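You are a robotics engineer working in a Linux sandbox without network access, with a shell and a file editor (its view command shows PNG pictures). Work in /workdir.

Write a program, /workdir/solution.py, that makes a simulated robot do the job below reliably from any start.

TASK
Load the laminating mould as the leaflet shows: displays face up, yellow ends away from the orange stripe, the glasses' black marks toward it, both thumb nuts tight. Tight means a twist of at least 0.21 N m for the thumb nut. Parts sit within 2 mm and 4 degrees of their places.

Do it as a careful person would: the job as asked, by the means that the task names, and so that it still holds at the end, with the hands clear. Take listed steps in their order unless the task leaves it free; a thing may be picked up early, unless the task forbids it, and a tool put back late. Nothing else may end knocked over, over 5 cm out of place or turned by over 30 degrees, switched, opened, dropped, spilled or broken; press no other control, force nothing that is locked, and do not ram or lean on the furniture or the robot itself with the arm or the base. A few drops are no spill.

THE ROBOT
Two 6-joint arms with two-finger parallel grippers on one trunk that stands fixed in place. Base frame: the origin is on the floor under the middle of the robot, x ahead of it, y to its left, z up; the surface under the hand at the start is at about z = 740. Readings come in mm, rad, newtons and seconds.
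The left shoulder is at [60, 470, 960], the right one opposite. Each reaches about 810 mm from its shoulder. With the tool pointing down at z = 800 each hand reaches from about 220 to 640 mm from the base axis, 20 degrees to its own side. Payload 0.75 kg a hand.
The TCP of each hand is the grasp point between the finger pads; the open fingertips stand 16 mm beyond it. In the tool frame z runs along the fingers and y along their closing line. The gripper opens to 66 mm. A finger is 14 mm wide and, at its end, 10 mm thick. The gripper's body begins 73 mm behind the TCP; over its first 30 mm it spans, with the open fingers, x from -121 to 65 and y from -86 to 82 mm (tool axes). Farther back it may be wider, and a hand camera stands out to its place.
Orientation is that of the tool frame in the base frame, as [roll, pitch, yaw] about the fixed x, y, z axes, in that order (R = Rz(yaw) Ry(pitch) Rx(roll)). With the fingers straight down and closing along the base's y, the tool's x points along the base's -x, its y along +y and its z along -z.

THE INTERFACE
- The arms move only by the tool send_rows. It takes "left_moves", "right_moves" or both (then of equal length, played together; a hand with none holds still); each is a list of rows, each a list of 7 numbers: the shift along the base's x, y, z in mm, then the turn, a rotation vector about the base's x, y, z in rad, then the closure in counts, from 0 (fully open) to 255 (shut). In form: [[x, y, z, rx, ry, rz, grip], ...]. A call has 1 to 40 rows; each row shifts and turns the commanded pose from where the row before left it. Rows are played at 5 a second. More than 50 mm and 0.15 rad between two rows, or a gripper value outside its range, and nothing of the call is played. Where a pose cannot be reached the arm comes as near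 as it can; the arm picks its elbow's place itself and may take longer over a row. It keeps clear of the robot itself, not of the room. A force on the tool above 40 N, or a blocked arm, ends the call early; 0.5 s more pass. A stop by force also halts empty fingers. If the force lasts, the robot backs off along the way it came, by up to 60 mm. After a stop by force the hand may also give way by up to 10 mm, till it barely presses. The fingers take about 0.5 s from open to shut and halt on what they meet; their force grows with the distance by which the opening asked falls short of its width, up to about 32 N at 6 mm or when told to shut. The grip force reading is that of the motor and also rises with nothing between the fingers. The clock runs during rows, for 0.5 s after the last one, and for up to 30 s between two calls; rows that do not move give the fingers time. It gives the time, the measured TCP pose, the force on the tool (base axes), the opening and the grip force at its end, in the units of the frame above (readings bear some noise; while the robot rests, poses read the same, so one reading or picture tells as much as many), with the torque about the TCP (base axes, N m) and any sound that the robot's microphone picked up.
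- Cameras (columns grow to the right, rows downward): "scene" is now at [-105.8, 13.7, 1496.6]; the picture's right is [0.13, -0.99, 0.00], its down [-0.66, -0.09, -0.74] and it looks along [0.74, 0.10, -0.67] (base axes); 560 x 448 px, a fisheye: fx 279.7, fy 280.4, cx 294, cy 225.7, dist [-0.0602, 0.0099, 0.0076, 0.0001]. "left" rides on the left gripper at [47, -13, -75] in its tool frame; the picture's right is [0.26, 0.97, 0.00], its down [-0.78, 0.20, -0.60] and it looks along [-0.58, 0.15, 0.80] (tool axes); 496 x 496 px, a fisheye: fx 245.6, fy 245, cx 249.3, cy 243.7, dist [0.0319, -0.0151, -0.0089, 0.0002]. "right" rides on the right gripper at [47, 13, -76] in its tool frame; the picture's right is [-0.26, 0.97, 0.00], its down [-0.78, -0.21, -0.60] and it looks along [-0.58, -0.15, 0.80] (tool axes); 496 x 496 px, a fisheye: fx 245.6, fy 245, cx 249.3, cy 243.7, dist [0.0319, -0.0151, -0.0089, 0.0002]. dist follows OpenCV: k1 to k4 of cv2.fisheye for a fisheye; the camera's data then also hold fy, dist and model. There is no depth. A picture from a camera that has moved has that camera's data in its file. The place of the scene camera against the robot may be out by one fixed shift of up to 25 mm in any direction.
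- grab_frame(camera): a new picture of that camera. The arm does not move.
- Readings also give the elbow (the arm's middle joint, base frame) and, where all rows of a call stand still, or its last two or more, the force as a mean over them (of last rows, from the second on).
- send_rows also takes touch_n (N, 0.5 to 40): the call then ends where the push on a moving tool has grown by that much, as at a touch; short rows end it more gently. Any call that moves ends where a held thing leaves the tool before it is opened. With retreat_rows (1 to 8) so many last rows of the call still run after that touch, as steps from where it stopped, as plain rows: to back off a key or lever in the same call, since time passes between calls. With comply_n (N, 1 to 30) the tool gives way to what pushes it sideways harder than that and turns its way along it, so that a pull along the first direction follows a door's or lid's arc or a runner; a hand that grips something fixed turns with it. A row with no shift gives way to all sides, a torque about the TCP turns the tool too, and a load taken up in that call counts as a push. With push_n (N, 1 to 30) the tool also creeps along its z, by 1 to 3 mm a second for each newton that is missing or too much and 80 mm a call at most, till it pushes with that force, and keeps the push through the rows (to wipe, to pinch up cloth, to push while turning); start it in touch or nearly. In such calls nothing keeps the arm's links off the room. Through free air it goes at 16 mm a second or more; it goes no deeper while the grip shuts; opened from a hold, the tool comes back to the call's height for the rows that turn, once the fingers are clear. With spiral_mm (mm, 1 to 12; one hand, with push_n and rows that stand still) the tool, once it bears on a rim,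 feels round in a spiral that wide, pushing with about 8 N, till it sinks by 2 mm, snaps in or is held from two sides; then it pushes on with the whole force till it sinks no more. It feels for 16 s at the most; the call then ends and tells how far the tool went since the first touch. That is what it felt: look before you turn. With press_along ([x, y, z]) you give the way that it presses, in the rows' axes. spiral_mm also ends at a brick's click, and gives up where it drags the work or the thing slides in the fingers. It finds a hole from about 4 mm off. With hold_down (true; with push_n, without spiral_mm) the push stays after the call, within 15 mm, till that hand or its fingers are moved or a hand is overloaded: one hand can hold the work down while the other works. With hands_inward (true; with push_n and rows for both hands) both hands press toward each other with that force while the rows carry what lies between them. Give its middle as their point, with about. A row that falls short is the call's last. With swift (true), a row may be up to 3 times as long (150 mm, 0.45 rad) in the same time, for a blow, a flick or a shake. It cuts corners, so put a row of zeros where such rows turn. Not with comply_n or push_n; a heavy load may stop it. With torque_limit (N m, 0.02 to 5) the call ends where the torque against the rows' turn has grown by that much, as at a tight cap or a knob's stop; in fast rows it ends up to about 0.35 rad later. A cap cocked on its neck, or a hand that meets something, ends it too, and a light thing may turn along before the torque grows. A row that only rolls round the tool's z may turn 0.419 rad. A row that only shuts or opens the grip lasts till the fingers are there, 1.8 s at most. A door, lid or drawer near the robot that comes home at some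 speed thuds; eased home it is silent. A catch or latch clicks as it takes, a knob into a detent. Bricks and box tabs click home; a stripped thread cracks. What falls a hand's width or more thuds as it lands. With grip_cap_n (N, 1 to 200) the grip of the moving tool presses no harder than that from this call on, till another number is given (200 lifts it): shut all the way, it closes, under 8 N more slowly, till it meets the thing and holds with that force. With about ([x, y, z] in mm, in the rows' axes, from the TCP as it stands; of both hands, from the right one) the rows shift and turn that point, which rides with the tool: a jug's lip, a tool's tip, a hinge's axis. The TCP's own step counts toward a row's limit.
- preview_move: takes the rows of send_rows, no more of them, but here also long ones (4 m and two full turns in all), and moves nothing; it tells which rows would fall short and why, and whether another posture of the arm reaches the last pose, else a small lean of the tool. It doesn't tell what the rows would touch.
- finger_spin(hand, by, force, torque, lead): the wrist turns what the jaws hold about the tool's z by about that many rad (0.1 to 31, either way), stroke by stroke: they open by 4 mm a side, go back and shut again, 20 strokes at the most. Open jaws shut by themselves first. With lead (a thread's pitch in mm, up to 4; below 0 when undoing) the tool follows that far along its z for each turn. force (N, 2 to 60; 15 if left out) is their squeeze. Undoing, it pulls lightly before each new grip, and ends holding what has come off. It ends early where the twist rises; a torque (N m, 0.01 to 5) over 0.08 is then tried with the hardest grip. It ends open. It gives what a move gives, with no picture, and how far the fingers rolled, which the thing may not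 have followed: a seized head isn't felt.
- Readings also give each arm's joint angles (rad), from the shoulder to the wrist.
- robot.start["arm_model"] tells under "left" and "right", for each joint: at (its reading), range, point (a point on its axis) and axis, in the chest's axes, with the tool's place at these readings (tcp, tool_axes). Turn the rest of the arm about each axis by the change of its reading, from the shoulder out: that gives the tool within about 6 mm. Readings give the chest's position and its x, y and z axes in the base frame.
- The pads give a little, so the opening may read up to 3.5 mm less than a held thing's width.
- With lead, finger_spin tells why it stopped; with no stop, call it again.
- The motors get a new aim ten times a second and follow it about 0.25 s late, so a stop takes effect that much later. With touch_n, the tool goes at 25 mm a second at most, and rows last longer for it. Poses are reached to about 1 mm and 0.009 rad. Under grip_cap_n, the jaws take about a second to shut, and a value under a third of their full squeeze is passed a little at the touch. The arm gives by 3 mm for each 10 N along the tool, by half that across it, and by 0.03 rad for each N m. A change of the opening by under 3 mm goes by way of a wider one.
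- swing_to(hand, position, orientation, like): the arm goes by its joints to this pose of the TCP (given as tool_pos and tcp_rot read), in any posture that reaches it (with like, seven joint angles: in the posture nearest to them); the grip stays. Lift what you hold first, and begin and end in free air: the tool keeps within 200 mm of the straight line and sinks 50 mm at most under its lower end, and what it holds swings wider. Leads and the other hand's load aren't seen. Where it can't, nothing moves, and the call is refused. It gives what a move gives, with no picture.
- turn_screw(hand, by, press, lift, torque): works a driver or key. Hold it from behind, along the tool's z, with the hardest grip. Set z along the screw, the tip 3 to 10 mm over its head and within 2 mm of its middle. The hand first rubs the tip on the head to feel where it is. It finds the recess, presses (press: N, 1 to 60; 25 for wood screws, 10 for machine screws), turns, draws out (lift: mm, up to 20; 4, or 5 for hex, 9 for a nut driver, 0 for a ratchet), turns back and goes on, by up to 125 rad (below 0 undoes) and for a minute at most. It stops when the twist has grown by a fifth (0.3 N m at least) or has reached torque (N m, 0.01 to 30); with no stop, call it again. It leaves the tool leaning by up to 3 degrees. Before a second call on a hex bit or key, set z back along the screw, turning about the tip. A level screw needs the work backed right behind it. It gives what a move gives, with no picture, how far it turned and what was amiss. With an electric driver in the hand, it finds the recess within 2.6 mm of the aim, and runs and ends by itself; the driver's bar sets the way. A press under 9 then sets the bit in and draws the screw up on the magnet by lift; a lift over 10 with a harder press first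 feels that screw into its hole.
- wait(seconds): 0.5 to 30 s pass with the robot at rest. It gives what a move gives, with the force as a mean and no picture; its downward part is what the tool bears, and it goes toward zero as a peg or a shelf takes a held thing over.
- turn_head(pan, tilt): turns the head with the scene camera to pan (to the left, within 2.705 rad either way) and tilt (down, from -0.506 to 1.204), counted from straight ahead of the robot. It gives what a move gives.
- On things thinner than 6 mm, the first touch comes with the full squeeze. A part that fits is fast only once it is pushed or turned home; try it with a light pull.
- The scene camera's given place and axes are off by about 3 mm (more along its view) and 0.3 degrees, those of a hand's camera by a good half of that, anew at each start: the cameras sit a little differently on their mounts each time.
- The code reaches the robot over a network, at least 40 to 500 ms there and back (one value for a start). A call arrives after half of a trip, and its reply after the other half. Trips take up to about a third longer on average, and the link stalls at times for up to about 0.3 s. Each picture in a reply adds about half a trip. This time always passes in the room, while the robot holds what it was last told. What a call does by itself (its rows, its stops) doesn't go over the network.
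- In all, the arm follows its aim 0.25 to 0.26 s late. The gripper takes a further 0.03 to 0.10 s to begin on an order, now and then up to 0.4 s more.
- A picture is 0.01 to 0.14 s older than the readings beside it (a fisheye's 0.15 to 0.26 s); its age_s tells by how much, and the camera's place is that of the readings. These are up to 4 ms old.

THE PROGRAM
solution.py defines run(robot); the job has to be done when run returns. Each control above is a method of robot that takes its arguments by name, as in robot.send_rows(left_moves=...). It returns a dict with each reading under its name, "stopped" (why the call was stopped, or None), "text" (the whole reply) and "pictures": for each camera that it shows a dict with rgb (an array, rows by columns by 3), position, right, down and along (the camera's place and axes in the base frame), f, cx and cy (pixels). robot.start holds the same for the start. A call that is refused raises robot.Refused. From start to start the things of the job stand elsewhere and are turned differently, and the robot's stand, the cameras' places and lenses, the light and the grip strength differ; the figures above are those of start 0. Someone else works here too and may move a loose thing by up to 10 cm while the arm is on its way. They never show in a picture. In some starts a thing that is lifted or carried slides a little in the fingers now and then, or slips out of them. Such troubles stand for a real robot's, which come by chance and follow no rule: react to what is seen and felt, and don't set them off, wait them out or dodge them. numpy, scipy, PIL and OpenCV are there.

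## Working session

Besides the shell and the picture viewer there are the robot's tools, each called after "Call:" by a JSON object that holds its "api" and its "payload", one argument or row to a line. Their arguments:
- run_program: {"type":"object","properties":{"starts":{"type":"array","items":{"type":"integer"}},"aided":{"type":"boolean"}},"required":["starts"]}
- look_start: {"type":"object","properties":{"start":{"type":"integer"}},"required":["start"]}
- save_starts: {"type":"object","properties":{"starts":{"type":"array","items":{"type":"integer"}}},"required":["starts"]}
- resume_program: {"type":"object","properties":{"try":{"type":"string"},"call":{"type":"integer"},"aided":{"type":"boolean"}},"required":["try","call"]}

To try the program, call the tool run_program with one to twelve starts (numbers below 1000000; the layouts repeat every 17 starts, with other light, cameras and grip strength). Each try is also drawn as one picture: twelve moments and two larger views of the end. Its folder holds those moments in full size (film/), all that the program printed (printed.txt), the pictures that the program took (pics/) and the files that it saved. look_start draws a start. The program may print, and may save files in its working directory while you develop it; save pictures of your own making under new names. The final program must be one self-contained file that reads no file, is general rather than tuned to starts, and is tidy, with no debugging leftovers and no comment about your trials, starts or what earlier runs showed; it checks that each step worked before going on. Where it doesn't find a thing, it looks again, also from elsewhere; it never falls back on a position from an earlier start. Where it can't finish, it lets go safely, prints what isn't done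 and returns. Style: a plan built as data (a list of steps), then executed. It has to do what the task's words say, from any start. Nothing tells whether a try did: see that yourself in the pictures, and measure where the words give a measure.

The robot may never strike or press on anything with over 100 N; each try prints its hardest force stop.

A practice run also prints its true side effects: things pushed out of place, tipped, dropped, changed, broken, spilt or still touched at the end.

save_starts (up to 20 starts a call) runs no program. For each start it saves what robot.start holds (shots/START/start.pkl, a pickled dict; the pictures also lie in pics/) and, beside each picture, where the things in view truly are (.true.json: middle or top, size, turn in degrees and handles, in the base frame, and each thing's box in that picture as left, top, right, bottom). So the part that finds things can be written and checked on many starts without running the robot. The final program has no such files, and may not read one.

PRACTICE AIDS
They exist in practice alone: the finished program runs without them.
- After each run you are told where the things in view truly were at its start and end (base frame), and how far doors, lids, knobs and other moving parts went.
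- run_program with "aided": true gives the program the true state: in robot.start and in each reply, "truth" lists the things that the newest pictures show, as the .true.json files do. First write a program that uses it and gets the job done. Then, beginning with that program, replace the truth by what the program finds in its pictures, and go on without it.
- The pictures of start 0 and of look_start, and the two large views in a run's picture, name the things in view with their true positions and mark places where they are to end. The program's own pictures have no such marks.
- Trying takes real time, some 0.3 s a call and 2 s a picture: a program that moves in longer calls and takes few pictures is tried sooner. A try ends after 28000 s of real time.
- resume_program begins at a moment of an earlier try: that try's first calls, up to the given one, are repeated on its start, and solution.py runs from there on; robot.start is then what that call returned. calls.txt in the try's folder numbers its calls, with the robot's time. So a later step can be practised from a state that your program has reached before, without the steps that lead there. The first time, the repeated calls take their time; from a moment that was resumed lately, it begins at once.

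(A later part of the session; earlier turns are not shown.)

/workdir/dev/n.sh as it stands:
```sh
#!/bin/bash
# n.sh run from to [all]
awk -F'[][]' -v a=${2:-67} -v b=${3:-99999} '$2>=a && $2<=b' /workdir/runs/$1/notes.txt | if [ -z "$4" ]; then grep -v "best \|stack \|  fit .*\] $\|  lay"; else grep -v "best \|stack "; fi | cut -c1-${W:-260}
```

```bash
cd /workdir; cat src/80_handling*
```

```text
# ---------------------------------------------------------------- taking, drawing along and putting down

def recognise(bench, view, thing, least=0.5):
    """Tells whether a picture shows the thing at its place or close by."""
    if bench.sight(view, thing, least)[1]:
        return True
    if thing.carrier in bench.arms:
        thing.loosen([8, 1, 8], [3, 12, 3])
    else:
        thing.loosen(*(([5, 5, 0.1], [0.03, 0.03, 2]) if thing.kind.big and thing.carrier is None else ([5, 5, 3], [5, 5, 6])))
    return bench.sight(view, thing, least + 0.08)[1]


def look_at(bench, arm, thing):
    """Sees a thing from where the hand is or else from a better place, and gives that picture."""
    view, earlier = arm.picture(), [arm.q]
    while not recognise(bench, view, thing):
        if len(earlier) == 3:
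            raise Lost(thing)
        view = bench.view_of(arm, apply(thing.T, thing.shape.corners), 150 + thing.shape.radius / 2, 240 + thing.shape.radius / 2, earlier)
        earlier.append(arm.q)
    return view


def inspect(bench, arm, thing, tool):
    """Looks at a thing and what lies about it, from above the pose in which the hand is to work on it."""
    bench.travel(arm, arm.solve(shift(z=60) @ tool))
    view = look_at(bench, arm, thing)
    for other in bench.neighbours(thing) + bench.all(REST) * (thing.kind in SHEETS):
        bench.sight(view, other)
    if thing.kind in SHEETS:
        stack(bench, [view], thing)
        bench.lay(thing)
    thing.fresh = True


def hover(bench, arm, thing, tool, gap):
    """Brings the fingertips just over a pose that is given in a thing's frame. Gives their height, or None if the thing lies otherwise than planned."""
    planned = thing.T
    height = 7 - bench.ground().over(planned @ tool, fingertips(gap, 0), 6)
    bench.travel(arm, arm.solve(shift(z=height) @ planned @ tool))
    arm.settle(shift(z=height) @ thing.T @ tool, 2.0, 1)
    seen = recognise(bench, arm.picture(), thing)
    if not seen or norm(between(planned, thing.T) * [1, 1, 1, 60, 60, 60]) > 5:
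        thing.fresh, thing.misses = False, thing.misses + (not seen)
        return None
    if gap < OPEN:
        arm.jaws(gap, 3)
    off = arm.settle(shift(z=height) @ thing.T @ tool, 1.3)
    note('settled', off)
    if off > 4:
        thing.misses += 1
        arm.jaws(OPEN, 3)
        raise Trouble(f"the hand does not get to the {thing.kind.name}")
    return height


def stir(bench, thing):
    """Takes note that a thing is being moved, and that those it touches may move too."""
    for other in bench.neighbours(thing):
        other.fresh = False
        other.loosen(*(([3, 3, 1.5], [2, 2, 3]) if thing in other.under else ([0.7, 0.7, 0], [0, 0, 0.7])))
    bench.uncover(thing)
    thing.fresh = thing.seat_failed = False


def let_go(bench, arm, gap, height):
    """Opens the jaws and lifts the hand clear."""
    arm.jaws(gap, 4)
    if arm.load:
        arm.load.hand_to(None)
    arm.load = None
    arm.follow(arm.line(shift(z=height) @ arm.T), 10)
    if gap < OPEN:
        arm.jaws(OPEN, 3)


def watch_load(bench, arm):
    """Makes sure that the hand still holds its load, and sees how that sits in the fingers. Gives the picture."""
    thing = arm.load
    if arm.gap < arm.hold.width / 2:
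        raise Lost(thing)
    view = arm.picture()
    thing.loosen([0.7, 0.1, 0.7], [0.4 if thing.kind in SHEETS else 0.1, 1.2, 0.1])
    if not recognise(bench, view, thing, 0.38):
        thing.misses += 1
        raise Trouble(f"the {thing.kind.name} is not seen in the hand") if thing.misses < 4 else Lost(thing)
    return view


def see_mould(bench, view):
    """Tells whether a picture shows the mould, or the plate on it, where it should be; None if too little of it is in view."""
    marks = [thing for thing in bench.all(PLATE) if thing.carrier is bench.mould] + [bench.mould]
    fits = [bench.sight(view, mark, 0.4) for mark in marks]
    if any(good for _, good in fits):
        return True
    if sum(found.length for found, _ in fits if found) < 250:
        return None
    bench.mould.loosen([3, 3, 0.05], [0.02, 0.02, 1.5])
    return any([bench.sight(view, mark, 0.48)[1] for mark in marks])


def take(bench, leg):
    arm, thing, hold, grip = leg.arm, leg.thing, leg.hold, GRIPS[leg.thing.kind]
    height = hover(bench, arm, thing, hold.before, hold.gap)
    if height is None:
        return
    tool, depth = thing.T @ hold.before, grip.press
    if thing.kind in SHEETS:
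        depth += np.clip(bench.ground(thing).over(tool, fingertips(hold.gap, hold.width), 1), 0, 2.5) + min(thing.misses, 1)
        seated = [sheet for sheet in bench.all(*SHEETS) if sheet.carrier is bench.mould]
        depth = min(depth, Ground(seated, 0).over(tool, fingertips(hold.width - 6), 0) - 1.5)
    arm.follow(arm.line(shift(z=-depth) @ tool), 6, free=not grip.press)
    note('down', depth, between(tool, arm.T) * D6, arm.reply[arm.hand + '_ft_force'])
    down = arm.T[2, 3] - tool[2, 3] < 6
    if down:
        arm.jaws(0, 6, grip_cap_n=grip.force)
    note('closed', arm.gap, arm.reply[arm.hand + '_grip_force'], between(tool, arm.T) * D6)
    arm.hold = hold
    if not (down and -4.5 < arm.gap - hold.width < 3.5):
        thing.loosen([4, 4, 1], [1, 1, 5])
        thing.fresh, thing.misses = False, thing.misses + 1
        let_go(bench, arm, hold.gap, height + 10)
        raise Trouble(f"the fingers missed the {thing.kind.name}")
    stir(bench, thing)
    height = max(height, 4 - bench.ground(thing).over(thing.T, skin(thing.shape), 4))
    thing.hand_to(arm)
    thing.become(leg.kind)
    thing.put(inv(hold.after), 0.1, 0.1)
    thing.loosen([2 + 10 * min(norm(between(hold.before, hold.after)[3:]), 0.4), 0.5, 2], [2.5, 3, 1.5] if thing.kind in SHEETS else [0.5, 3, 0.5])
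    arm.load = thing
    arm.follow(arm.line(shift(z=height + 8) @ arm.T), 6)
    watch_load(bench, arm)
    note('in hand', arm.gap, between(inv(hold.after), thing.local) * D6, thing.ends)


def shove(bench, move):
    arm, thing = move.arm, move.thing
    height = hover(bench, arm, thing, move.tools[0], SHOVE_GAP)
    if height is None:
        return
    tools = shift(z=-5) @ thing.T @ move.tools
    arm.follow(arm.line(tools[0]), 4, free=False)
    note('pressed', between(tools[0], arm.T) * D6, arm.reply[arm.hand + '_ft_force'])
    arm.follow(arm.solve(tools), 6, free=False)
    note('drawn', between(tools[-1], arm.T) * D6, arm.reply[arm.hand + '_ft_force'])
    stir(bench, thing)
    doubt = 3 + 0.1 * norm(move.to[:2, 3])
    thing.put(thing.T @ move.to @ shift(*-0.15 * move.to[:2, 3]), [doubt, doubt, 3], [4, 4, 5])
    thing.shoves += 1
    for rest in bench.all(REST):
        rest.loosen([2, 2, 0], [0, 0, 0.5])
    let_go(bench, arm, SHOVE_GAP, 50)
    planned = thing.T
    view = look_at(bench, arm, thing)
    note('shoved', between(planned, thing.T) * D6)
    for other in overlapping(bench, thing):
        other.under.append(thing)


def misplaced(thing, T):
    """How far the underside of a thing is from the pose T, at the worst: to the side, and above it."""
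    under, D = skin(thing.shape), inv(T) @ thing.T
    off = apply(D @ flat(0, 0, 0, -yaw_of(D) * (thing.kind is NUT)), under) - under
    return norm(off[:, :2]).max(), off[:, 2].max()


def feel_for_stud(arm):
    """Presses a nut lightly on the end of its stud, feels round till it sinks, and takes the strain off the arm."""
    arm.stay(3, push_n=5, spiral_mm=2.5)
    note('spiral', arm.reply['text'].split('\n')[-1], arm.reply[arm.hand + '_ft_force'])
    arm.stay(8, comply_n=1)
    note('complied', arm.reply[arm.hand + '_ft_force'])


def lower(bench, leg):
    """Brings the load down to where it can be let go. Gives its place, in the mould's frame,
    or None if the load has slid in the fingers and the carry has to be planned anew."""
    arm, thing, mould, grip = leg.arm, leg.thing, bench.mould, GRIPS[leg.thing.kind]
    on_mould = norm(leg.to[:2, 3] - mould.T[:2, 3]) < 140
    place, held, ground = inv(mould.T) @ leg.to, thing.local, bench.ground()

    def aim(height):
        return shift(z=height) @ (mould.T @ place if on_mould else leg.to) @ inv(thing.local if leg.final else held)

    def slid():
        return norm(between(held, thing.local) * [1, 1, 1, 60, 60, 60]) > (7 if leg.final else 20)

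    def seen_off():
        view = watch_load(bench, arm)
        if on_mould:
            see_mould(bench, view)
        note('lowered', drop, between(aim(drop) @ thing.local, thing.T) * D6, *misplaced(thing, aim(drop) @ thing.local), arm.reply[arm.hand + '_ft_force'])
        return misplaced(thing, aim(drop) @ thing.local)

    height = max(4 - ground.over(leg.to, skin(thing.shape), 4), 8)
    drop = max(grip.drop if leg.final else 1.5, 0.5 - ground.over(aim(0), fingertips(arm.gap - 3), 0))
    for back in (0, 50):
        bench.travel(arm, arm.solve(shift(*back * unit(aim(0)[:3, 0] * [-1, -1, 0])) @ aim(height + 4 + back / 2)))
        view = watch_load(bench, arm)
        for rest in bench.all(REST) * (not on_mould):
            bench.sight(view, rest)
        seen = not on_mould or see_mould(bench, view)
        if seen:
            break
    if seen is False:
        raise Lost(mould)
    lead = np.array([0, 0, -1.5 * (thing.kind is NUT and leg.final)])
    for attempt in range(6):
        if slid():
            return None
        off = arm.settle(aim(height), 1.0 if leg.final else 2.5)
        note('settled', off)
        if off > 4:
            continue
        arm.follow(arm.line(shift(*lead) @ aim(drop)), 4, free=False)
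        aside, above = seen_off()
        lead += 0.6 * np.clip((aim(drop) - arm.T)[:3, 3], -3, 3) * [1, 1, 0.5]
        if leg.final and thing.kind is NUT and aside < 2.5 and above > grip.above:
            feel_for_stud(arm)
            aside, above = seen_off()
        if not leg.final or aside < grip.aside and above < grip.above:
            return place
        arm.follow(arm.line(aim(height + 2)), 4)
    raise Trouble(f"the {thing.kind.name} did not go in")


def put(bench, leg):
    arm, thing, grip = leg.arm, leg.thing, GRIPS[leg.thing.kind]
    place = lower(bench, leg)
    if place is None:
        return
    let_go(bench, arm, min(grip.release - grip.width + arm.hold.width, OPEN), 50)
    thing.misses = thing.shoves = 0
    if leg.final:
        thing.hand_to(bench.mould)
        thing.put(place, [1.5, 1.5, 2], [1.5, 1.5, 2 + 10 * (thing.kind is NUT)])
        thing.hand_to(None)
    else:
        thing.put(leg.to, *(([2, 2, 1], [1.5, 1.5, 3]) if thing.kind in SHEETS else ([2, 2, 0.3], [0.3, 0.3, 3])))
        look_at(bench, arm, thing)


def check_seat(bench, thing, place):
    """Makes sure that a thing sits in its place, from up to three sides; from then on it counts as a part of the mould."""
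    arm, mould, limits = bench.arm_for(thing), bench.mould, np.array(GRIPS[thing.kind].seat)
    view, earlier = look_at(bench, arm, thing), [arm.q]
    while True:
        see_mould(bench, view)
        T = min(place, key=lambda T: norm(between(mould.T @ T, thing.T)[3:]))
        off = np.array(misplaced(thing, mould.T @ T))
        note('seat', thing.kind.name, between(mould.T @ T, thing.T) * D6, off)
        if (off < limits - 0.7).all() or len(earlier) == 3:
            break
        view = bench.view_of(arm, apply(thing.T, thing.shape.corners), 110 + thing.shape.radius / 2, 170 + thing.shape.radius / 2, earlier)
        earlier.append(arm.q)
        recognise(bench, view, thing)
    if (off > limits).any():
        thing.seat_failed = True
        raise Trouble(f"the {thing.kind.name} is not seated")
    thing.hand_to(mould)
    bench.belief.measure(mould.frame, thing.frame, T, spread(*(([0.5, 0.5, 1], [0.2, 0.2, 30]) if thing.kind is NUT else ([0.5, 0.5, 0.3], [0.2, 0.2, 0.4]))))


# ---------------------------------------------------------------- tightening a nut

TIGHT, WRIST_FRICTION = 0.21, 0.16      # N m; the wrist's friction shows in the twist that is read
RUN_DOWN = 2 * np.pi * (THREAD - HOME - 0.35) / PITCH       # the turn that brings a nut close to the plate


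def grasp_nut(bench, nut):
    """Closes an upright hand on a nut that sits on its stud, with the wrist wound back. Gives that arm."""
    def tool(height):
        return tool_at(nut.T[:3, 3] + [0, 0, 6 + height], 0, 0)

    def posture(height):
        return np.r_[arm.solve(tool(height))[:5], arm.linkage.high[5] - 0.07]

    arm = min(bench.arms, key=lambda arm: norm(arm.linkage.shoulder - nut.T[:3, 3]))
    if norm((arm.T - tool(0))[:3, 3]) > 25:
        bench.travel(arm, posture(16))
    else:
        arm.follow([np.r_[posture(16)[:5], arm.q[5]], posture(16)], 49)
    bench.mould.loosen([1, 1, 0], [0, 0, 0.5])
    view = arm.picture()
    if not see_mould(bench, view):
        raise Lost(bench.mould)
    nut.loosen([0.3, 0.3, 0.7], [0.3, 0.3, 15])
    if not recognise(bench, view, nut, 0.4):
        raise Lost(nut)
    arm.follow(posture(0), 6)
    off = arm.settle(arm.pose_at(posture(0)), 1.5)
    note('nut', nut.local[:3, 3], bench.mould.T[:2, 3], np.degrees(yaw_of(bench.mould.T)), 'settled', off)
    if off > 4:
        raise Trouble("the hand does not get to the thumb nut")
    arm.jaws(0, 6, grip_cap_n=40)
    note('closed', arm.gap, (inv(nut.T) @ arm.T)[:3, 3], arm.reply[arm.hand + '_ft_force'], arm.twist)
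    if abs(arm.gap - 28) > 4:
        arm.jaws(OPEN, 4)
        raise Trouble("the fingers missed the thumb nut")
    return arm


def drive_home(arm):
    """Turns on in small steps, as far as the wrist goes. Tells whether the nut resists with more than the twist that is asked."""
    twists = [0.0]
    while len(twists) < 25 and arm.q[5] > arm.linkage.low[5] + 0.1:
        arm.send([arm.servo.aim @ flat(0, 0, 0, 0.04)] * 3, [arm.grip] * 3)
        twists.append(-arm.twist)
        note('tq', arm.twist, arm.gap)
        if np.mean(twists[-2:]) > TIGHT + WRIST_FRICTION:
            return True
    return False


def stroke(bench, nut, most=np.inf):
    """Turns a nut by one sweep of the wrist, or by most; slowly once it is nearly home."""
    arm = grasp_nut(bench, nut)
    before = arm.q[5]
    step, limit = (0.145, 0.25) if nut.screwed < 30 else (0.07, 0.18)
    free = arm.roll(min(before - arm.linkage.low[5] - 0.07, most), step, PITCH, torque_limit=limit)
    note('rolled', before - arm.q[5], nut.screwed, (inv(nut.T) @ arm.T)[:3, 3], arm.gap, arm.reply[arm.hand + '_ft_force'], arm.twist, arm.reply['stopped'])
    resists = not free and drive_home(arm)
    nut.screwed += before - arm.q[5]
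    nut.local[2, 3] = max(nut.local[2, 3] - PITCH * (before - arm.q[5]) / (2 * np.pi), HOME)
    arm.jaws(OPEN, 4)
    if resists:
        arm.follow(arm.line(shift(z=25) @ arm.T), 8)
        nut.loosen([0.3, 0.3, 3], [0.3, 0.3, 15])
        see_mould(bench, look_at(bench, arm, nut))
        note('home?', nut.local[:3, 3])
        if nut.local[2, 3] > HOME + 3:
            raise Trouble("the thumb nut jams before it is home")
        nut.tight = True
```

```bash
cd /workdir; cat src/85_job* src/60_bench* src/65_stock*
```

```text
# ---------------------------------------------------------------- the job

@dataclass
class Step:
    """What is to be done to all things of one kind. A place lists, in the mould's frame, the poses that are right for it."""
    text: str
    work: callable          # makes one move toward it, and tells whether it is all done
    kind: Kind
    places: list


def open_places(bench, step):
    done = [thing.local[:2, 3] for thing in bench.all(step.kind) if thing.carrier is bench.mould]
    return [place for place in step.places if all(norm(place[0, :2, 3] - at) > 10 for at in done)]


def choose(bench, step):
    """The thing to load next and its place: the easiest pair of the best sharing out."""
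    things, places = [thing for thing in bench.all(step.kind) if thing.carrier is not bench.mould], open_places(bench, step)
    risks = np.zeros((len(things), len(places)))
    for row, thing in zip(risks, things):
        routes = Routes(bench, thing, *bench.covers(thing))
        legs = [routes.best(bench.mould.T @ place) for place in places]
        row[:] = [leg.risk if leg else 12 for leg in legs]

    def order(pair):
        thing = things[pair[0]]
        on_mould = thing.carrier is not None or norm(thing.T[:2, 3] - bench.mould.T[:2, 3]) < 130
        return risks[pair] + 20 * len(bench.covers(thing)) - 100 * on_mould

    i, j = min(zip(*linear_sum_assignment(risks)), key=order)
    return things[i], places[j]


def advance(bench, thing, place):
    """Makes one move toward getting a thing to its place."""
    def goals(other):
        places = [place] if other is thing else next(step.places for step in PLAN if step.kind is other.kind.upright)
        return bench.mould.T @ np.concatenate(places)

    held = [arm.load for arm in bench.arms if arm.load]
    first = (held + [other for other in [thing] + bench.covers(thing) if not other.under] + [thing])[0]
    move = easing(bench, first, goals(first)) or next_move(bench, first, goals, first is not thing)
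    note('MOVE', describe(move) if move else None)
    if move is None:
        arm = bench.arm_for(first)
        if not held:
            bench.view_of(arm, apply(first.T, first.shape.corners), 150, 240)
            look_at(bench, arm, first)
        raise Lost(first) if first.kind.tipped and not held else Trouble(f"no hand gets at the {first.kind.name}")
    if held:
        put(bench, move)
    elif not move.thing.fresh:
        inspect(bench, move.arm, move.thing, move.thing.T @ (move.tools[0] if isinstance(move, Shove) else move.hold.before))
    else:
        (shove if isinstance(move, Shove) else take)(bench, move)


def load(bench, step):
    """Puts the things in their places."""
    if not open_places(bench, step):
        return True
    for thing, place in itertools.product(bench.all(step.kind), open_places(bench, step)):
        if thing.kind is step.kind and not (thing.carrier or thing.seat_failed) and min(max(misplaced(thing, bench.mould.T @ T)) for T in place) < 6:
            check_seat(bench, thing, place)
            return False
    if all(thing.carrier is bench.mould for thing in bench.all(step.kind)):
        seek(bench, step.kind, bench.mould.T)
    if bench.task is None or bench.task[0] not in bench.things or bench.task[0].carrier is bench.mould:
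        bench.task = choose(bench, step)
    advance(bench, *bench.task)
    return False


def tighten(bench, step):
    """Runs both nuts down to the plate before it tightens either, the higher one first, so that the plate stays level."""
    if not load(bench, step):
        return False
    loose = [nut for nut in bench.all(step.kind) if not nut.tight]
    high = [nut for nut in loose if nut.screwed < RUN_DOWN - 0.7]
    if high:
        nut = min(high, key=lambda nut: min(norm((arm.T - nut.T)[:3, 3]) for arm in bench.arms))
        stroke(bench, nut, RUN_DOWN - nut.screwed)
    elif loose:
        stroke(bench, max(loose, key=lambda nut: nut.local[2, 3]))
    return not loose


def in_bays(z, *turns):
    return [np.array([flat(x, 0, z, turn) for turn in turns]) for x in (-BAY, BAY)]


ON_STUDS = [np.array([flat(x, 0, THREAD, turn) for turn in np.arange(12) * np.pi / 6]) for x in (-STUD_X, STUD_X)]
PLAN = [
    Step("set the end guides on their pins, arms inward", load, GUIDE,
         [np.array([flat(x, y, DECK, np.pi * (y > 0))]) for x in (-BAY, BAY) for y in (PIN_Y, -PIN_Y)]),
    Step("lay a pad in each bay", load, PAD, in_bays(BED, 0, np.pi)),
    Step("lay the displays on the pads, yellow ends away from the stripe", load, DISPLAY, in_bays(BED + 4, 0)),
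    Step("lay the glasses on the displays, black marks toward the stripe", load, GLASS, in_bays(BED + 6, 0)),
    Step("set the press plate over the studs", load, PLATE, [np.array([flat(0, 0, BED + 7, turn) for turn in (0, np.pi)])]),
    Step("set a thumb nut on each stud", load, NUT, ON_STUDS),
    Step("tighten both thumb nuts", tighten, NUT, ON_STUDS),
]


def seek(bench, kind, last):
    """Looks for the missing things of a kind: first about the pose where one last was, then all over the table."""
    for far in (50, 150, 1200):
        low, high = np.maximum(last[:2, 3] - far, LOW), np.minimum(last[:2, 3] + far, HIGH)
        views = bench.survey(low, high) + ([bench.overview(0, 0.8)] if kind.big else [])
        if discover_on_top(bench, views, kind, low, high) or far > 50 and discover(bench, views, kind.stances, low, high):
            bench.lenience = 0.0
            return
    bench.lenience = min(bench.lenience + 0.03, 0.09)
    raise Trouble(f"one {kind.name} is not to be found")


def recover(bench, thing):
    """Finds a thing again that was moved or has slipped out of the fingers."""
    if thing is bench.mould:
        find_mould(bench)
        calibrate(bench, min(bench.arms, key=lambda arm: arm.load is not None), 3)
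        return
    last, arm = thing.T, thing.carrier
    bench.forget(thing)
    if arm in bench.arms:
        arm.load = None
        let_go(bench, arm, OPEN, 30)
    seek(bench, thing.kind.upright, last)


def carry_out(bench, step):
    """Does one step of the plan; a trouble leads to a new look and a new try."""
    troubles, lost = 0, None
    for _ in range(40 * step.kind.count):
        try:
            if lost:
                thing, lost = lost, None
                recover(bench, thing)
            if step.work(bench, step):
                return
        except Trouble as trouble:
            note('TROUBLE', trouble)
            troubles, lost = troubles + 1, trouble.thing if isinstance(trouble, Lost) else None
            if troubles > 10:
                raise
    raise Trouble("it took too many moves")


def set_down(bench, arm):
    """Lets go of what the hand still holds, just over a free spot or else over what lies below it."""
    thing = arm.load
    leg = Routes(bench, thing).best(thing.T[None], aside=True)
    if leg:
        bench.travel(arm, arm.solve(shift(z=30) @ leg.to @ inv(thing.local)))
    arm.follow(arm.line(shift(z=2 - bench.ground().over_all(arm.T, arm.gap, arm.load_points(), 2)) @ arm.T), 6)
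    let_go(bench, arm, OPEN, 50)


def withdraw(bench, arm):
    """Takes a hand away from the work, empty."""
    with contextlib.suppress(Trouble):
        if arm.load:
            set_down(bench, arm)
    with contextlib.suppress(Trouble):
        bench.travel(arm, arm.parked)


def run(robot):
    bench, left = Bench(robot), list(PLAN)
    try:
        take_stock(bench)
        while left:
            carry_out(bench, left[0])
            left.pop(0)
    except (Trouble, robot.Refused) as trouble:
        print(f"Stopped: {trouble}. Not done:", "; ".join(step.text for step in left))
    for arm in sorted(bench.arms, key=lambda arm: arm.load is None):
        withdraw(bench, arm)

# ---------------------------------------------------------------- the bench: arms, things, looking and travelling

def sight_noise(T, shape):
    """What a picture cannot be trusted with, for a shape at T in the camera's frame."""
    way, far = unit(inv(T)[:3, 3]), norm(T[:3, 3])
    noise = spread(0.05 + 0.0012 * far, 0.15)
    noise[:3, :3] += np.outer(way, way) * far ** 2 * (0.004 ** 2 + (0.0012 * far / shape.radius) ** 2)
    return noise


class Bench:
    """What the robot knows of its table, and its ways of looking and of getting about."""

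    def __init__(self, robot):
        self.robot, self.belief = robot, Belief()
        self.arms = [Arm(robot, hand, self.belief) for hand in HANDS]
        self.head = Head(robot, self.belief)
        self.things, self.mould, self.top = [], None, None
        self.lenience = 0.0     # by how much less than usual a missing thing has to show
        self.task = None        # the thing that is being loaded, and its place
        self.random = np.random.default_rng(0)

    def add(self, kind, T, cov):
        self.things.append(Thing(self.belief, kind, T, cov))
        return self.things[-1]

    def forget(self, thing):
        self.things.remove(thing)
        self.uncover(thing)

    def neighbours(self, thing, within=150):
        return [t for t in self.all(GUIDE, NUT, *SHEETS) if t is not thing and t.carrier is None and norm(t.T[:2, 3] - thing.T[:2, 3]) < within]

    def uncover(self, sheet):
        """Takes note that a sheet no longer lies on others."""
        for thing in self.things:
            thing.under = [other for other in thing.under if other is not sheet]

    def all(self, *kinds):
        return [thing for thing in self.things if thing.kind.upright in kinds]

    def arm_for(self, thing):
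        """The arm that is at a thing, or else the one that is nearer to it."""
        return min(self.arms, key=lambda arm: (norm((arm.T - thing.T)[:3, 3]) > 150, norm(arm.linkage.shoulder - thing.T[:3, 3])))

    def ground(self, *without, floor=TABLE):
        return Ground([t for t in self.things if t not in without and t.carrier not in self.arms], floor)

    def covers(self, sheet):
        """The sheets that lie on one, and those on them."""
        found = list(sheet.under)
        for cover in found:
            found += [other for other in cover.under if other not in found and other is not sheet]
        return found

    def lay(self, sheet):
        """Takes in that a loose sheet rests on what is under it, if that agrees with what was seen."""
        above = [other for other in self.all(*SHEETS) if other.carrier is None and sheet not in other.under and other is not sheet]
        T = self.ground(sheet, *above).resting(sheet.T, 400)
        noise = spread([30, 30, 0.7], [1.0, 0.6, 30])
        d, cov = between(sheet.T, T), self.belief.relative(self.belief.base, sheet.frame)[2]
        note('  lay', sheet.kind.name, d[2:5] * [1, 57, 57], d @ np.linalg.solve(cov + noise, d))
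        if d @ np.linalg.solve(cov + noise, d) < 25:
            self.belief.measure(self.belief.base, sheet.frame, T, noise)

    def blockers(self, view, T, shape, but=None, through=()):
        """What may hide a shape at T in the camera's frame. Things in through do so even from just behind it."""
        camera, centre = inv(view.camera()[0]), apply(T, shape.centre)
        found = []
        for thing in self.things:
            place = camera @ thing.T
            other = apply(place, thing.shape.centre)
            apart = np.arccos(np.clip(unit(centre) @ unit(other), -1, 1))
            if thing is not but and apart < 1.2 * (shape.radius / norm(centre) + thing.shape.radius / norm(other)):
                found.append((thing.shape, place, *((2.0, 0.2) if thing in through else (-0.2, 0))))
        return found

    def sight(self, view, thing, least=0.5):
        """Fits a thing to a picture and, if the fit is good, learns from it. Gives the fit and whether it was good."""
        T, _, cov = self.belief.relative(view.camera, thing.frame)
        noise = sight_noise(T, thing.shape) + spread(3, 1) * (thing.kind is BOARD)
        blockers = self.blockers(view, T, thing.shape, thing, thing.under)
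        found = fit(view, thing.shape, T, cov + noise, blockers)
        good = bool(found) and found.share > least and found.support > 60 and found.cost < 45
        if found:
            note('  fit', thing.kind.name, 'share', found.share, 'sup', int(found.support), 'cost', found.cost, between(T, found.T) * [1, 1, 1, 57, 57, 57], '' if good else 'BAD')
        if good:
            self.belief.learn(view.camera, thing.frame, found.T, found.info, noise)
        if good and thing.kind.mark:
            thing.ends = 0.7 * thing.ends + marks(view, thing.kind, found.T, blockers) @ [1, -1]
            if thing.ends < -0.5 and thing.kind in SHEETS:
                thing.turn(HALF_TURN)
                thing.ends *= -1
        return found, good

    def way(self, arm, goal, margin):
        """Postures that lead to a goal, no higher than it takes to pass over everything by the margin."""
        path = arm.q + (goal - arm.q) * np.linspace(0, 1, 60)[:, None]
        tools = arm.pose_at(path)
        room = self.ground(floor=TABLE + 20 * (np.ptp(tools[:, :2, 3], axis=0).max() > 60)).over_all(tools, arm.gap, arm.load_points())
        run = np.r_[0, np.cumsum(norm(np.diff(tools[:, :3, 3], axis=0)) + 100 * norm(np.diff(tools[:, :3, :3], axis=0)).max(1))]
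        wanted = np.minimum(margin, np.maximum(np.minimum(room[0] + 0.7 * run, room[-1] + 0.7 * (run[-1] - run)), 8))
        lift = np.maximum(np.maximum(wanted - room, 0) - 0.5 * np.abs(run[:, None] - run), 0).max(1)
        tools = np.concatenate([shift(z=h) @ T[None] for T, h in [(tools[0], lift[0] / 2), *zip(tools, lift), (tools[-1], lift[-1] / 2)]])
        return np.vstack([arm.solve(tools), goal])

    def travel(self, arm, goal):
        """Moves to a posture, by a higher way if it is stopped. The other arm makes way first."""
        for other in self.arms:
            if other is not arm and goal is not arm.parked and np.abs(other.q - other.parked).max() > 0.1:
                self.travel(other, other.parked)
        for margin in (30, 90):
            if arm.follow(self.way(arm, goal, margin), 45 if not arm.load else 18 if arm.load.kind is PLATE else 30) or norm((arm.T - arm.pose_at(goal))[:3, 3]) < 15:
                return
        raise Trouble(f"the {arm.hand} arm does not get through")

    def overview(self, pan, tilt):
        """A picture of the head's camera, with the arms out of its way."""
        for arm in self.arms:
            if np.abs(arm.q - arm.parked).max() > 0.1:
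                self.travel(arm, arm.parked)
        return self.head.picture(pan, tilt)

    def outlooks(self, arm, centres, near, far, count=3000):
        """Random postures from which the hand's camera has one of the points in the free part of its picture."""
        draw, centres = self.random.uniform, self.random.choice(centres, count)
        heading = np.arctan2(*(centres - arm.linkage.shoulder).T[1::-1]) + draw(-1.2, 1.2, count)
        R = turns(2, heading) @ turns(1, draw(-0.9, 0.3, count)) @ DOWN @ turns(2, draw(-np.pi, np.pi, count))
        ways = unit(np.c_[draw(-0.5, 0.35, count), draw(-0.4, 0.4, count), np.ones(count)])
        offsets = arm.eye[:3, 3] + ways * draw(near, far, count)[:, None]
        q = arm.solve(poses(R, centres - np.einsum("nij,nj->ni", R, offsets)))
        q = q[(arm.linkage.room(q) > 0.02) & ~near_trunk(arm.linkage.tool(q))]
        return q[self.ground().over_all(arm.pose_at(q), arm.gap, arm.load_points()) > 25]

    def prospects(self, arm, q, points):
        """For each posture and point: whether the picture would show it, how steeply and from how far."""
        cameras = arm.pose_at(q) @ arm.eye
        sights = points - cameras[:, None, :3, 3]
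        return arm.lens.shows(arm.lens.project(sights @ cameras[:, :3, :3])), -unit(sights)[..., 2], norm(sights)

    def view_of(self, arm, points, near, far, earlier=()):
        """Takes a picture of the points from a posture that is not far away and differs from the earlier ones."""
        q = self.outlooks(arm, points.mean(0)[None], near, far)
        if not len(q):
            raise Trouble("no place to look from")
        shown, steep, distance = self.prospects(arm, q, points)
        score = (shown * steep * np.sqrt(near / distance)).mean(1) - 0.03 * norm((q - arm.q) * [2, 2, 2, 1, 1, 0.6])
        for other in earlier:
            score -= 0.4 * np.exp(-norm((q - other) * [2, 2, 2, 1.5, 1.5, 0.7]) ** 2)
        self.travel(arm, q[score.argmax()])
        return arm.picture()

    def survey(self, low, high):
        """Takes pictures with the hands' cameras, till they show each place between two corners twice."""
        cells = lattice(np.arange(low[0], high[0], 25), np.arange(low[1], high[1], 25), (TABLE + 10,))
        cells = cells[Ground(self.all(BOARD)).height(cells, 12) <= TABLE]
        wanting, views = np.full(len(cells), 2.0), []
        for arm in sorted(self.arms, key=lambda a: -norm(a.q - a.parked)):
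            side = cells[:, 1] * np.sign(arm.linkage.shoulder[1]) > -30
            if not side.any():
                continue
            q = self.outlooks(arm, cells[side], 220, 330)
            shown, steep, distance = self.prospects(arm, q, cells)
            worth = shown * np.clip((steep - 0.6) / 0.2, 0, 1) * np.clip((420 - distance) / 120, 0, 1)
            chosen = []
            while len(chosen) < 9:
                gain = np.minimum(worth, wanting)[:, side].sum(1)
                if gain.max() < 6:
                    break
                chosen.append(q[gain.argmax()])
                wanting = np.maximum(wanting - worth[gain.argmax()], 0)
                worth[norm(q - chosen[-1]) < 0.4] = 0
            while chosen:
                self.travel(arm, chosen.pop(np.argmin([norm(goal - arm.q) for goal in chosen])))
                views.append(arm.picture())
                self.sight(views[-1], self.mould)
        return views

# ---------------------------------------------------------------- taking stock of the table

def find_mould(bench):
    """Finds the mould with the head's camera, and gives that picture."""
    for pan, tilt in ((0, 0.8), (0.35, 0.85), (-0.35, 0.85), (0, 1.05), (0, 0.55)):
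        view = bench.overview(pan, tilt)
        camera, wide = view.camera()[0], spread([6, 6, 1], [0.2, 0.2, 3])
        fits = [fit(view, MOULD.shape, inv(camera) @ T, wide) for _, T in candidates(view, MOULD, LOW, HIGH)]
        fits = [f for f in fits if f and f.share > MOULD.least and f.support > 100]
        if fits:
            T = max(fits, key=lambda f: f.share * f.support ** 0.5).T
            T = camera @ T @ (HALF_TURN if marks(view, MOULD, T).argmax() else np.eye(4))
            bench.mould = bench.mould or bench.add(MOULD, T, spread(1, 1))
            bench.mould.put(flat(*T[:2, 3], TABLE, yaw_of(T)), [20, 20, 0.1], [0.03, 0.03, 2])
            bench.sight(view, bench.mould, 0.45)
            return view
    raise Trouble("the mould is not to be seen")


def calibrate(bench, arm, views=5):
    """Shows the mould to a hand's camera from several sides, which tells the errors of the arm."""
    postures, good = [], 0
    while good < views:
        if len(postures) - good in (3, 6):
            find_mould(bench)
        if len(postures) - good > 8:
            raise Trouble(f"the {arm.hand} hand's camera does not find the mould")
        points = apply(bench.mould.T, lattice((-110, -40, 40, 110), (-75, 0, 75), (DECK,)))
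        view = bench.view_of(arm, points, *((170, 290) if good else (260, 330)), postures)
        postures.append(arm.q)
        good += bench.sight(view, bench.mould)[1]


class TableTop:
    """Where the head's camera shows the table to be bare but for the things of the job."""

    CELL = 4.0

    def __init__(self, view, things):
        plan = view.from_above(LOW, HIGH, TABLE, self.CELL)
        taken = view.shadows([thing for thing in things if thing.kind is not BOARD], LOW, plan.clear.shape, TABLE, self.CELL)
        beside = ~taken & (cv2.dilate(taken.astype(np.uint8), np.ones((15, 15), np.uint8)) > 0)
        colour = np.log(plan.smooth + 8)
        colour -= np.median(colour[beside], 0)
        light = colour.mean(2)
        bare = (norm(colour - light[..., None]) < 0.07) & (np.abs(light) < 0.25) & (plan.clear > 0)
        x, y, width, height = cv2.boundingRect(np.uint8(taken))
        among = cv2.rectangle(np.zeros_like(plan.clear), (x - 3, y - 3), (x + width + 15, y + height + 3), 1, -1)
        mask = cv2.morphologyEx(np.uint8(bare | taken), cv2.MORPH_CLOSE, np.ones((2, 2), np.uint8))
        self.mask = cv2.erode(mask, np.ones((5, 5), np.uint8), borderValue=0) & among > 0

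    def bare(self, points):
        j, i = (np.clip((points[..., k] - LOW[k]) / self.CELL + 0.5, 0, self.mask.shape[1 - k] - 1).astype(int) for k in (0, 1))
        return self.mask[i, j]


def take_stock(bench):
    """Finds all the things of the job, and learns the arms' errors on the way."""
    overview = find_mould(bench)
    for arm in bench.arms:
        calibrate(bench, arm)
    boards = discover(bench, [overview], [BOARD], *BACK)
    views = bench.survey(LOW, HIGH)
    for board in boards:
        bench.forget(board)
    discover(bench, [overview] + views, [BOARD], *BACK)
    discover(bench, [overview] + views, [PLATE])
    discover(bench, views, SHEETS)
    discover(bench, [overview] + views, [REST, GUIDE, NUT])
    for sheet in sorted(bench.all(*SHEETS), key=lambda sheet: -len(bench.covers(sheet))):
        sheet.loosen([0, 0, 2], [1.5, 1.5, 0])
        bench.lay(sheet)
    bench.top = TableTop(overview, bench.things)
```

```bash
cd /workdir/dev; python tr.py 027_start63 93 126 guide | cut -c1-200 | head -40; W=140 ./n.sh 027_start65 110 143 all | head -40; cat tr.py
```

```text
93 grab_f   [('guide', [302.0, -17.0, 765.0], 89.0, 0, 754.0), ('guide', [408.0, -301.0, 751.0], -50.0, 0, 740.0), ('guide', [337.0, -148.0, 751.0], 69.0, 0, 740.0), ('guide', [541.0, -284.0, 751.0], 
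94 send_r  gap 65.9 F[-0.2, -0.3, 0.2]  
95 grab_f   
96 send_r  gap 65.9 F[0.3, 0.7, -0.2]  
97 grab_f   
98 send_r  gap 65.9 F[0.4, 0.4, -0.5]  
99 grab_f   
100 send_r  gap 65.9 F[-3.3, -3.5, -0.6]  
101 grab_f   
102 send_r  gap 65.9 F[2.2, 1.8, -0.7]  
103 grab_f   
104 send_r  gap 65.9 F[-0.4, 1.0, -1.3]  
105 grab_f   
106 send_r  gap 65.9 F[-0.1, -0.3, 0.2]  
107 grab_f   
108 send_r  gap 65.9 F[0.7, -0.1, -0.8]  
109 grab_f   
110 send_r  gap 33.9 F[-0.9, -0.7, 0.5]  
111 send_r  gap 33.9 F[1.5, 1.8, -0.2]  
112 send_r  gap 13.2 F[-1.6, -2.2, 0.2]  
113 send_r  gap 13.2 F[2.5, 3.5, -2.1]  
114 grab_f   [('guide', [302.0, -17.0, 765.0], 89.0, 0, 754.0), ('guide', [408.0, -301.0, 751.0], -50.0, 0, 740.0), ('guide', [338.0, -148.0, 779.0], 69.0, 0, 768.0), ('guide', [541.0, -284.0, 751.0],
115 send_r  gap 13.2 F[-2.8, -5.2, -0.4]  
116 grab_f   [('guide', [302.0, -17.0, 765.0], 89.0, 0, 754.0), ('guide', [408.0, -301.0, 751.0], -50.0, 0, 740.0), ('guide', [289.0, 79.0, 788.0], -90.0, 1, 777.0), ('guide', [541.0, -284.0, 751.0], 
117 send_r  gap 13.2 F[0.5, 1.1, -1.8]  
118 send_r  gap 13.2 F[3.6, 6.9, -1.3]  
119 send_r  gap 13.2 F[-0.6, 0.0, 0.8]  
120 grab_f   [('guide', [302.0, -17.0, 765.0], 89.0, 0, 754.0), ('guide', [408.0, -301.0, 751.0], -50.0, 0, 740.0), ('guide', [289.0, 79.0, 776.0], -90.0, 1, 764.0), ('guide', [541.0, -284.0, 751.0], 
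121 send_r  gap 22.1 F[-2.1, -3.9, 1.0]  
122 send_r  gap 22.1 F[1.0, 2.5, 0.1]  
123 send_r  gap 66.0 F[0.0, 0.3, -0.2]  
124 grab_f   [('guide', [302.0, -17.0, 765.0], 89.0, 0, 754.0), ('guide', [408.0, -301.0, 751.0], -50.0, 0, 740.0), ('guide', [289.0, 80.0, 765.0], -91.0, 0, 754.0), ('guide', [541.0, -284.0, 751.0], 
125 send_r  gap 66.0 F[-1.5, -0.4, -1.2]  
126 grab_f   
[110]   fit end guide share 0.00 sup 0 cost 0.00 [ 0.  0.  0. -0. -0. -0.] BAD
[110]   fit end guide share 0.00 sup 0 cost 0.00 [ 0.  0.  0.  0.  0. -0.] BAD
[112]   fit end guide share 0.00 sup 0 cost 0.58 [-0.    5.33 -0.1  -1.   -0.    0.21] BAD
[112]   fit end guide share 0.16 sup 84 cost 51.82 [-20.76 -57.21   0.5   -8.35  -7.06  12.98] BAD
[112] TROUBLE the end guide is not where it should be
[116]   fit mould share 0.49 sup 69 cost 1.89 [ 1.63 -1.08  0.6  -0.11 -0.03 -0.  ] BAD
[116] on top [0.55 0.25 0.37 0.44 0.41] [ 517.34 -374.14  739.99]
[116]   fit end guide share 0.56 sup 203 cost 0.63 [ 0.8   0.63 -0.34  0.1  -0.04  0.14] 
[116]   fit end guide share 0.75 sup 207 cost 3.28 [-1.21 -0.32 -1.23  0.05  0.08 -0.08] 
[122] way up 0:0.59 2:0.36 3:0.56 4:0.37
[122]   fit end guide share 0.73 sup 450 cost 1.03 [ 0.01  0.2   0.83  0.    0.01 -0.14] 
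[122]   fit end guide share 0.61 sup 460 cost 2.03 [-0.16 -0.3   0.02  0.01 -0.01  0.25] 
[122]   fit end guide share 0.63 sup 476 cost 1.07 [-0.01 -0.07  0.69 -0.11 -0.   -0.01] 
[122] MOVE gui(517,-374,0.1)R 0.0/0.3 p0,0,8 =(297,-27,13)
[124]   fit end guide share 0.72 sup 421 cost 7.10 [-1.    0.41 -0.04  0.38  0.01 -0.02] 
[124]   fit glass share 0.94 sup 567 cost 6.12 [ 0.49  0.87  1.31  0.27  0.53 -0.2 ] 
[124]   fit end guide share 0.74 sup 115 cost 0.89 [ 0.67  0.17 -0.16  0.01  0.01  0.26] 
[124] MOVE gui(517,-374,0.1)R* 0.0/0.3 p0,0,8 =(297,-27,13)
[126]   fit end guide share 0.71 sup 521 cost 11.19 [ 0.05 -0.51 -0.53  0.44  0.01 -0.06] 
[127] settled 1.11
[128] down 0 [ 1.14  0.25 -1.04 -0.09  0.25 -0.16] [1.2, 0.0, 0.3]
[129] closed 13.10 20.60 [-0.09 -0.06 -0.81  0.05 -0.09  0.09]
[131]   fit end guide share 0.53 sup 273 cost 0.94 [-1.19  0.07 -1.3  -0.25  0.67  0.18] 
[131] in hand 13.10 [-1.13  0.04 -1.18 -0.22  0.67  0.15] 0.00
[131] MOVE gui(515,-373,25.9)RH 0.0/0.3 l0.01 p1,0,9 =(297,-27,13)
[133]   fit end guide share 0.61 sup 284 cost 2.30 [ 0.54  0.06  0.53  0.4  -0.67 -0.02] 
[133]   fit mould share 0.74 sup 920 cost 5.57 [ 0.38 -0.52 -1.61 -0.14  0.03 -0.06] 
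[135] settled 0.86
[137]   fit end guide share 0.59 sup 262 cost 0.29 [ 0.17  0.    0.28  0.03 -0.1  -0.09] 
[137]   fit mould share 0.72 sup 918 cost 4.27 [ 0.54 -0.04 -1.22  0.12 -0.15 -0.05] 
[137] lowered 10 [ 0.08  1.05  1.39  0.27  0.3  -0.01] 1.06 1.68 [0.2, 0.5, 1.6]
[141]   fit end guide share 0.82 sup 267 cost 2.45 [-0.78  0.82 -2.64  1.05  0.7   0.28] 
[141]   fit mould share 0.73 sup 1306 cost 1.91 [ 0.29  0.01 -0.7   0.03 -0.2  -0.06] 
[141] seat end guide [-0.81  0.79 -1.7   1.03  0.73  0.29] [ 1.33 -0.86]
[141] MOVE gui(578,-284,0.3)R 0.0/0.3 p0,0,8 =(438,-28,13)
[143]   fit end guide share 0.72 sup 466 cost 4.00 [ 0.42 -0.35 -0.09 -0.34  0.06 -0.23] 
[143]   fit glass share 0.95 sup 337 cost 1.51 [-0.04 -0.43  1.29  0.09 -0.06  0.01] 
[143]   fit glass share 0.98 sup 141 cost 1.03 [ 0.37  0.29  0.45  0.37 -0.1  -0.09] 
[143]   fit thumb nut share 0.79 sup 60 cost 1.93 [ 0.17  0.32 -1.31 -0.03 -0.04 -0.62] 
[143] MOVE gui(578,-284,0.3)R* 0.0/0.3 p0,0,8 =(438,-28,13)
"""tr.py run lo hi name: truth in mould frame by call"""
import pickle,sys,numpy as np
np.set_printoptions(precision=1,suppress=True,linewidth=200)
L=pickle.load(open(f'../runs/{sys.argv[1]}/log.pkl','rb')); last=None
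for i in range(int(sys.argv[2]),min(int(sys.argv[3])+1,len(L))):
    n,kw,r=L[i]
    tr=r.get('truth') or []
    s=[(t['name'].split()[-1],t['centre'],t['yaw'],t['tilt'],t['foot_top_z'][0]) for t in tr if any(a in t['name'] for a in sys.argv[4:])]
    h=[k[:-6] for k in kw if k.endswith('_moves')] or [kw.get('hand')]
    x='' if not h[0] else ' gap %.1f F%s'%(r[h[0]+'_finger_gap'],r[h[0]+'_ft_force'])
    print(i,n[:6],x,r.get('stopped') or '',s if str(s)!=last and n=='grab_frame' else '')
    if n=='grab_frame': last=str(s)
```

```bash
cd /workdir/dev; cat replay.py; cat v2.py | head -40; python v2.py 027_63:105,107,114,124 | tail -3; sed -n 60,121p ../src/45_belief.py
```

```text
"""usage: from replay import *; S=load_solution(path); S['_run'](Replay(run))"""
import pickle,glob,numpy as np
class End(BaseException): pass
class Replay:
    Refused=type('Refused',(Exception,),{})
    def __init__(s,run,stop=None,strict=True):
        s.full=pickle.load(open(f'/workdir/runs/{run}/log.pkl','rb')); s.start=s.full[0][2]; s.log=s.full[:1]; s.stop=stop or len(s.full); s.strict=strict
    def __getattr__(s,name):
        def call(**kw):
            n=len(s.log)
            if n>=s.stop: raise End()
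            e=s.full[n]
            if s.strict and (e[0]!=name or set(kw)!=set(e[1])): print('diverged at',n,name,list(kw),e[0],list(e[1])); raise End()
            s.log.append(e); return e[2]
        return call
def fmt(a): return ' '.join(np.array2string(x,precision=2,suppress_small=True,max_line_width=200) if isinstance(x,np.ndarray) else '%.2f'%x if isinstance(x,float) else str(x) for x in a)
def program(run,path=None,stop=None,quiet=True):
    src=open(path or f'/workdir/runs/{run}/solution.py').read().split('\nimport pickle as _pickle')[0]
    import types,sys
    M=types.ModuleType('sol'); sys.modules['sol']=M; G=M.__dict__; exec(compile(src,'sol','exec'),G); R=Replay(run,stop); G['REC']=R; G['describe']=lambda m:''; G['D6']=np.array([1,1,1,57.3,57.3,57.3])
    G['note']=(lambda *a:None) if quiet else (lambda *a:print('[%d]'%(len(R.log)-1),fmt(a)))
    return G,R
"""v2.py run:call[,call..] ... [raw] [big] [z=x0,y0,size]: pictures with believed things"""
from ba import *
import sys
KN={k.name:k for k in (MOULD,REST,GUIDE,PLATE,NUT,PAD,DISPLAY,GLASS)}
a=sys.argv[1:]; ims=[]; lab=[]; z=[tuple(map(int,x[2:].split(','))) for x in a if x.startswith('z=')]
x0,y0,size=z[0] if z else (48,40,400); s=470/size*(2 if 'big' in a else 1)
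for spec in [x for x in a if ':' in x]:
    run,calls=spec.split(':'); L=pickle.load(open(f'../runs/{run.replace("_","_start")}/log.pkl','rb')); cs=[]
    for x in calls.split(','):
        lo,hi=map(int,x.split('-')) if '-' in x else (int(x),int(x))
        cs+=[i for i in range(lo,min(hi+1,len(L))) if L[i][0]=='grab_frame']
    for i in cs:
        n,kw,r=L[i]; v=View(r['pictures'][kw['camera']])
        im=cv2.resize(v.rgb,None,fx=s,fy=s,interpolation=cv2.INTER_CUBIC)
        for j,(k,T) in enumerate(r.get('things',[]) if 'raw' not in a else []):
            T=inv(r['cam'])@T; S=KN[k].shape; P=apply(T,S.points[S.visible(inv(T)[:3,3])])
            for u in (v.project(P[P[:,2]>5])+0.5)*s-0.5: cv2.circle(im,(int(round(u[0])),int(round(u[1]))),0,((255,0,255),(0,255,0),(0,200,255))[min(j,1+j%2)],-1)
        ims.append(im[int(y0*s):int((y0+size)*s),int(x0*s):int((x0+size)*s)]); lab.append(f'{run}:{i}')
sheet(ims,min(len(ims),2 if 'big' in a else 4),'a',labels=lab)
            for member in self.members:
                member.correct(change[member.slot])
        link = self.cov @ H.T
        self.cov -= link @ np.linalg.solve(np.eye(6) + info @ (cov + noise), info) @ link.T
        self.cov = (self.cov + self.cov.T) / 2

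    def measure(self, outer, inner, T, cov):
        """Takes in that one frame stands at T in the other, give or take cov."""
        now, _, prior = self.relative(outer, inner)
        found = now @ nudge(prior @ np.linalg.solve(prior + cov, between(now, T)))
        self.learn(outer, inner, found, np.linalg.inv(cov), 0)


class Thing:
    """A thing on the table. Its pose is kept in the frame of what carries it: the table, the mould or a hand."""

    def __init__(self, belief, kind, T, cov):
        self.belief, self.kind, self.shape = belief, kind, kind.tracked
        self.carrier, self.local = None, T
        self.under = []         # the sheets that lie on it
        self.ends = 0.0         # how sure it is which end is which
        self.fresh = False      # whether it was seen from close by since it last moved
        self.seat_failed = False    # whether it was seen not to sit right, where it lies now
        self.misses = 0         # how often a hand has failed to take it
        self.shoves = 0         # how often it was drawn along
        self.screwed = 0.0      # how far a nut was turned down its stud (rad)
        self.tight = False
        belief.enrol(self, cov)

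    def correct(self, d):
        self.local = self.local @ nudge(d)

    def frame(self):
        return self.belief.step(self.carrier.frame() if self.carrier else self.belief.base(), self.local, self.slot)

    @property
    def T(self):
        return self.carrier.T @ self.local if self.carrier else self.local

    def hand_to(self, carrier):
        self.local, H, _ = self.belief.relative(carrier.frame if carrier else self.belief.base, self.frame)
        self.carrier, cov = carrier, self.belief.cov
        cov[self.slot] = H @ cov
        cov[:, self.slot] = cov @ H.T

    def become(self, kind):
        self.kind, self.shape = kind, kind.tracked

    def turn(self, by):
        """Takes the thing's frame to be turned by that much against what it was."""
        self.local, A, cov = self.local @ by, adjoint(inv(by)), self.belief.cov
        cov[self.slot] = A @ cov[self.slot]
        cov[:, self.slot] = cov[:, self.slot] @ A.T

    def loosen(self, mm, degrees):
        """Adds doubt along the thing's axes, or along the tool's if a hand holds it."""
        A = adjoint(inv(self.local)) if isinstance(self.carrier, Arm) else np.eye(6)
        self.belief.loosen(self.slot, A @ spread(mm, degrees) @ A.T)

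    def put(self, local, mm, degrees):
        self.local = local
        self.belief.reset(self.slot, spread(mm, degrees))
```

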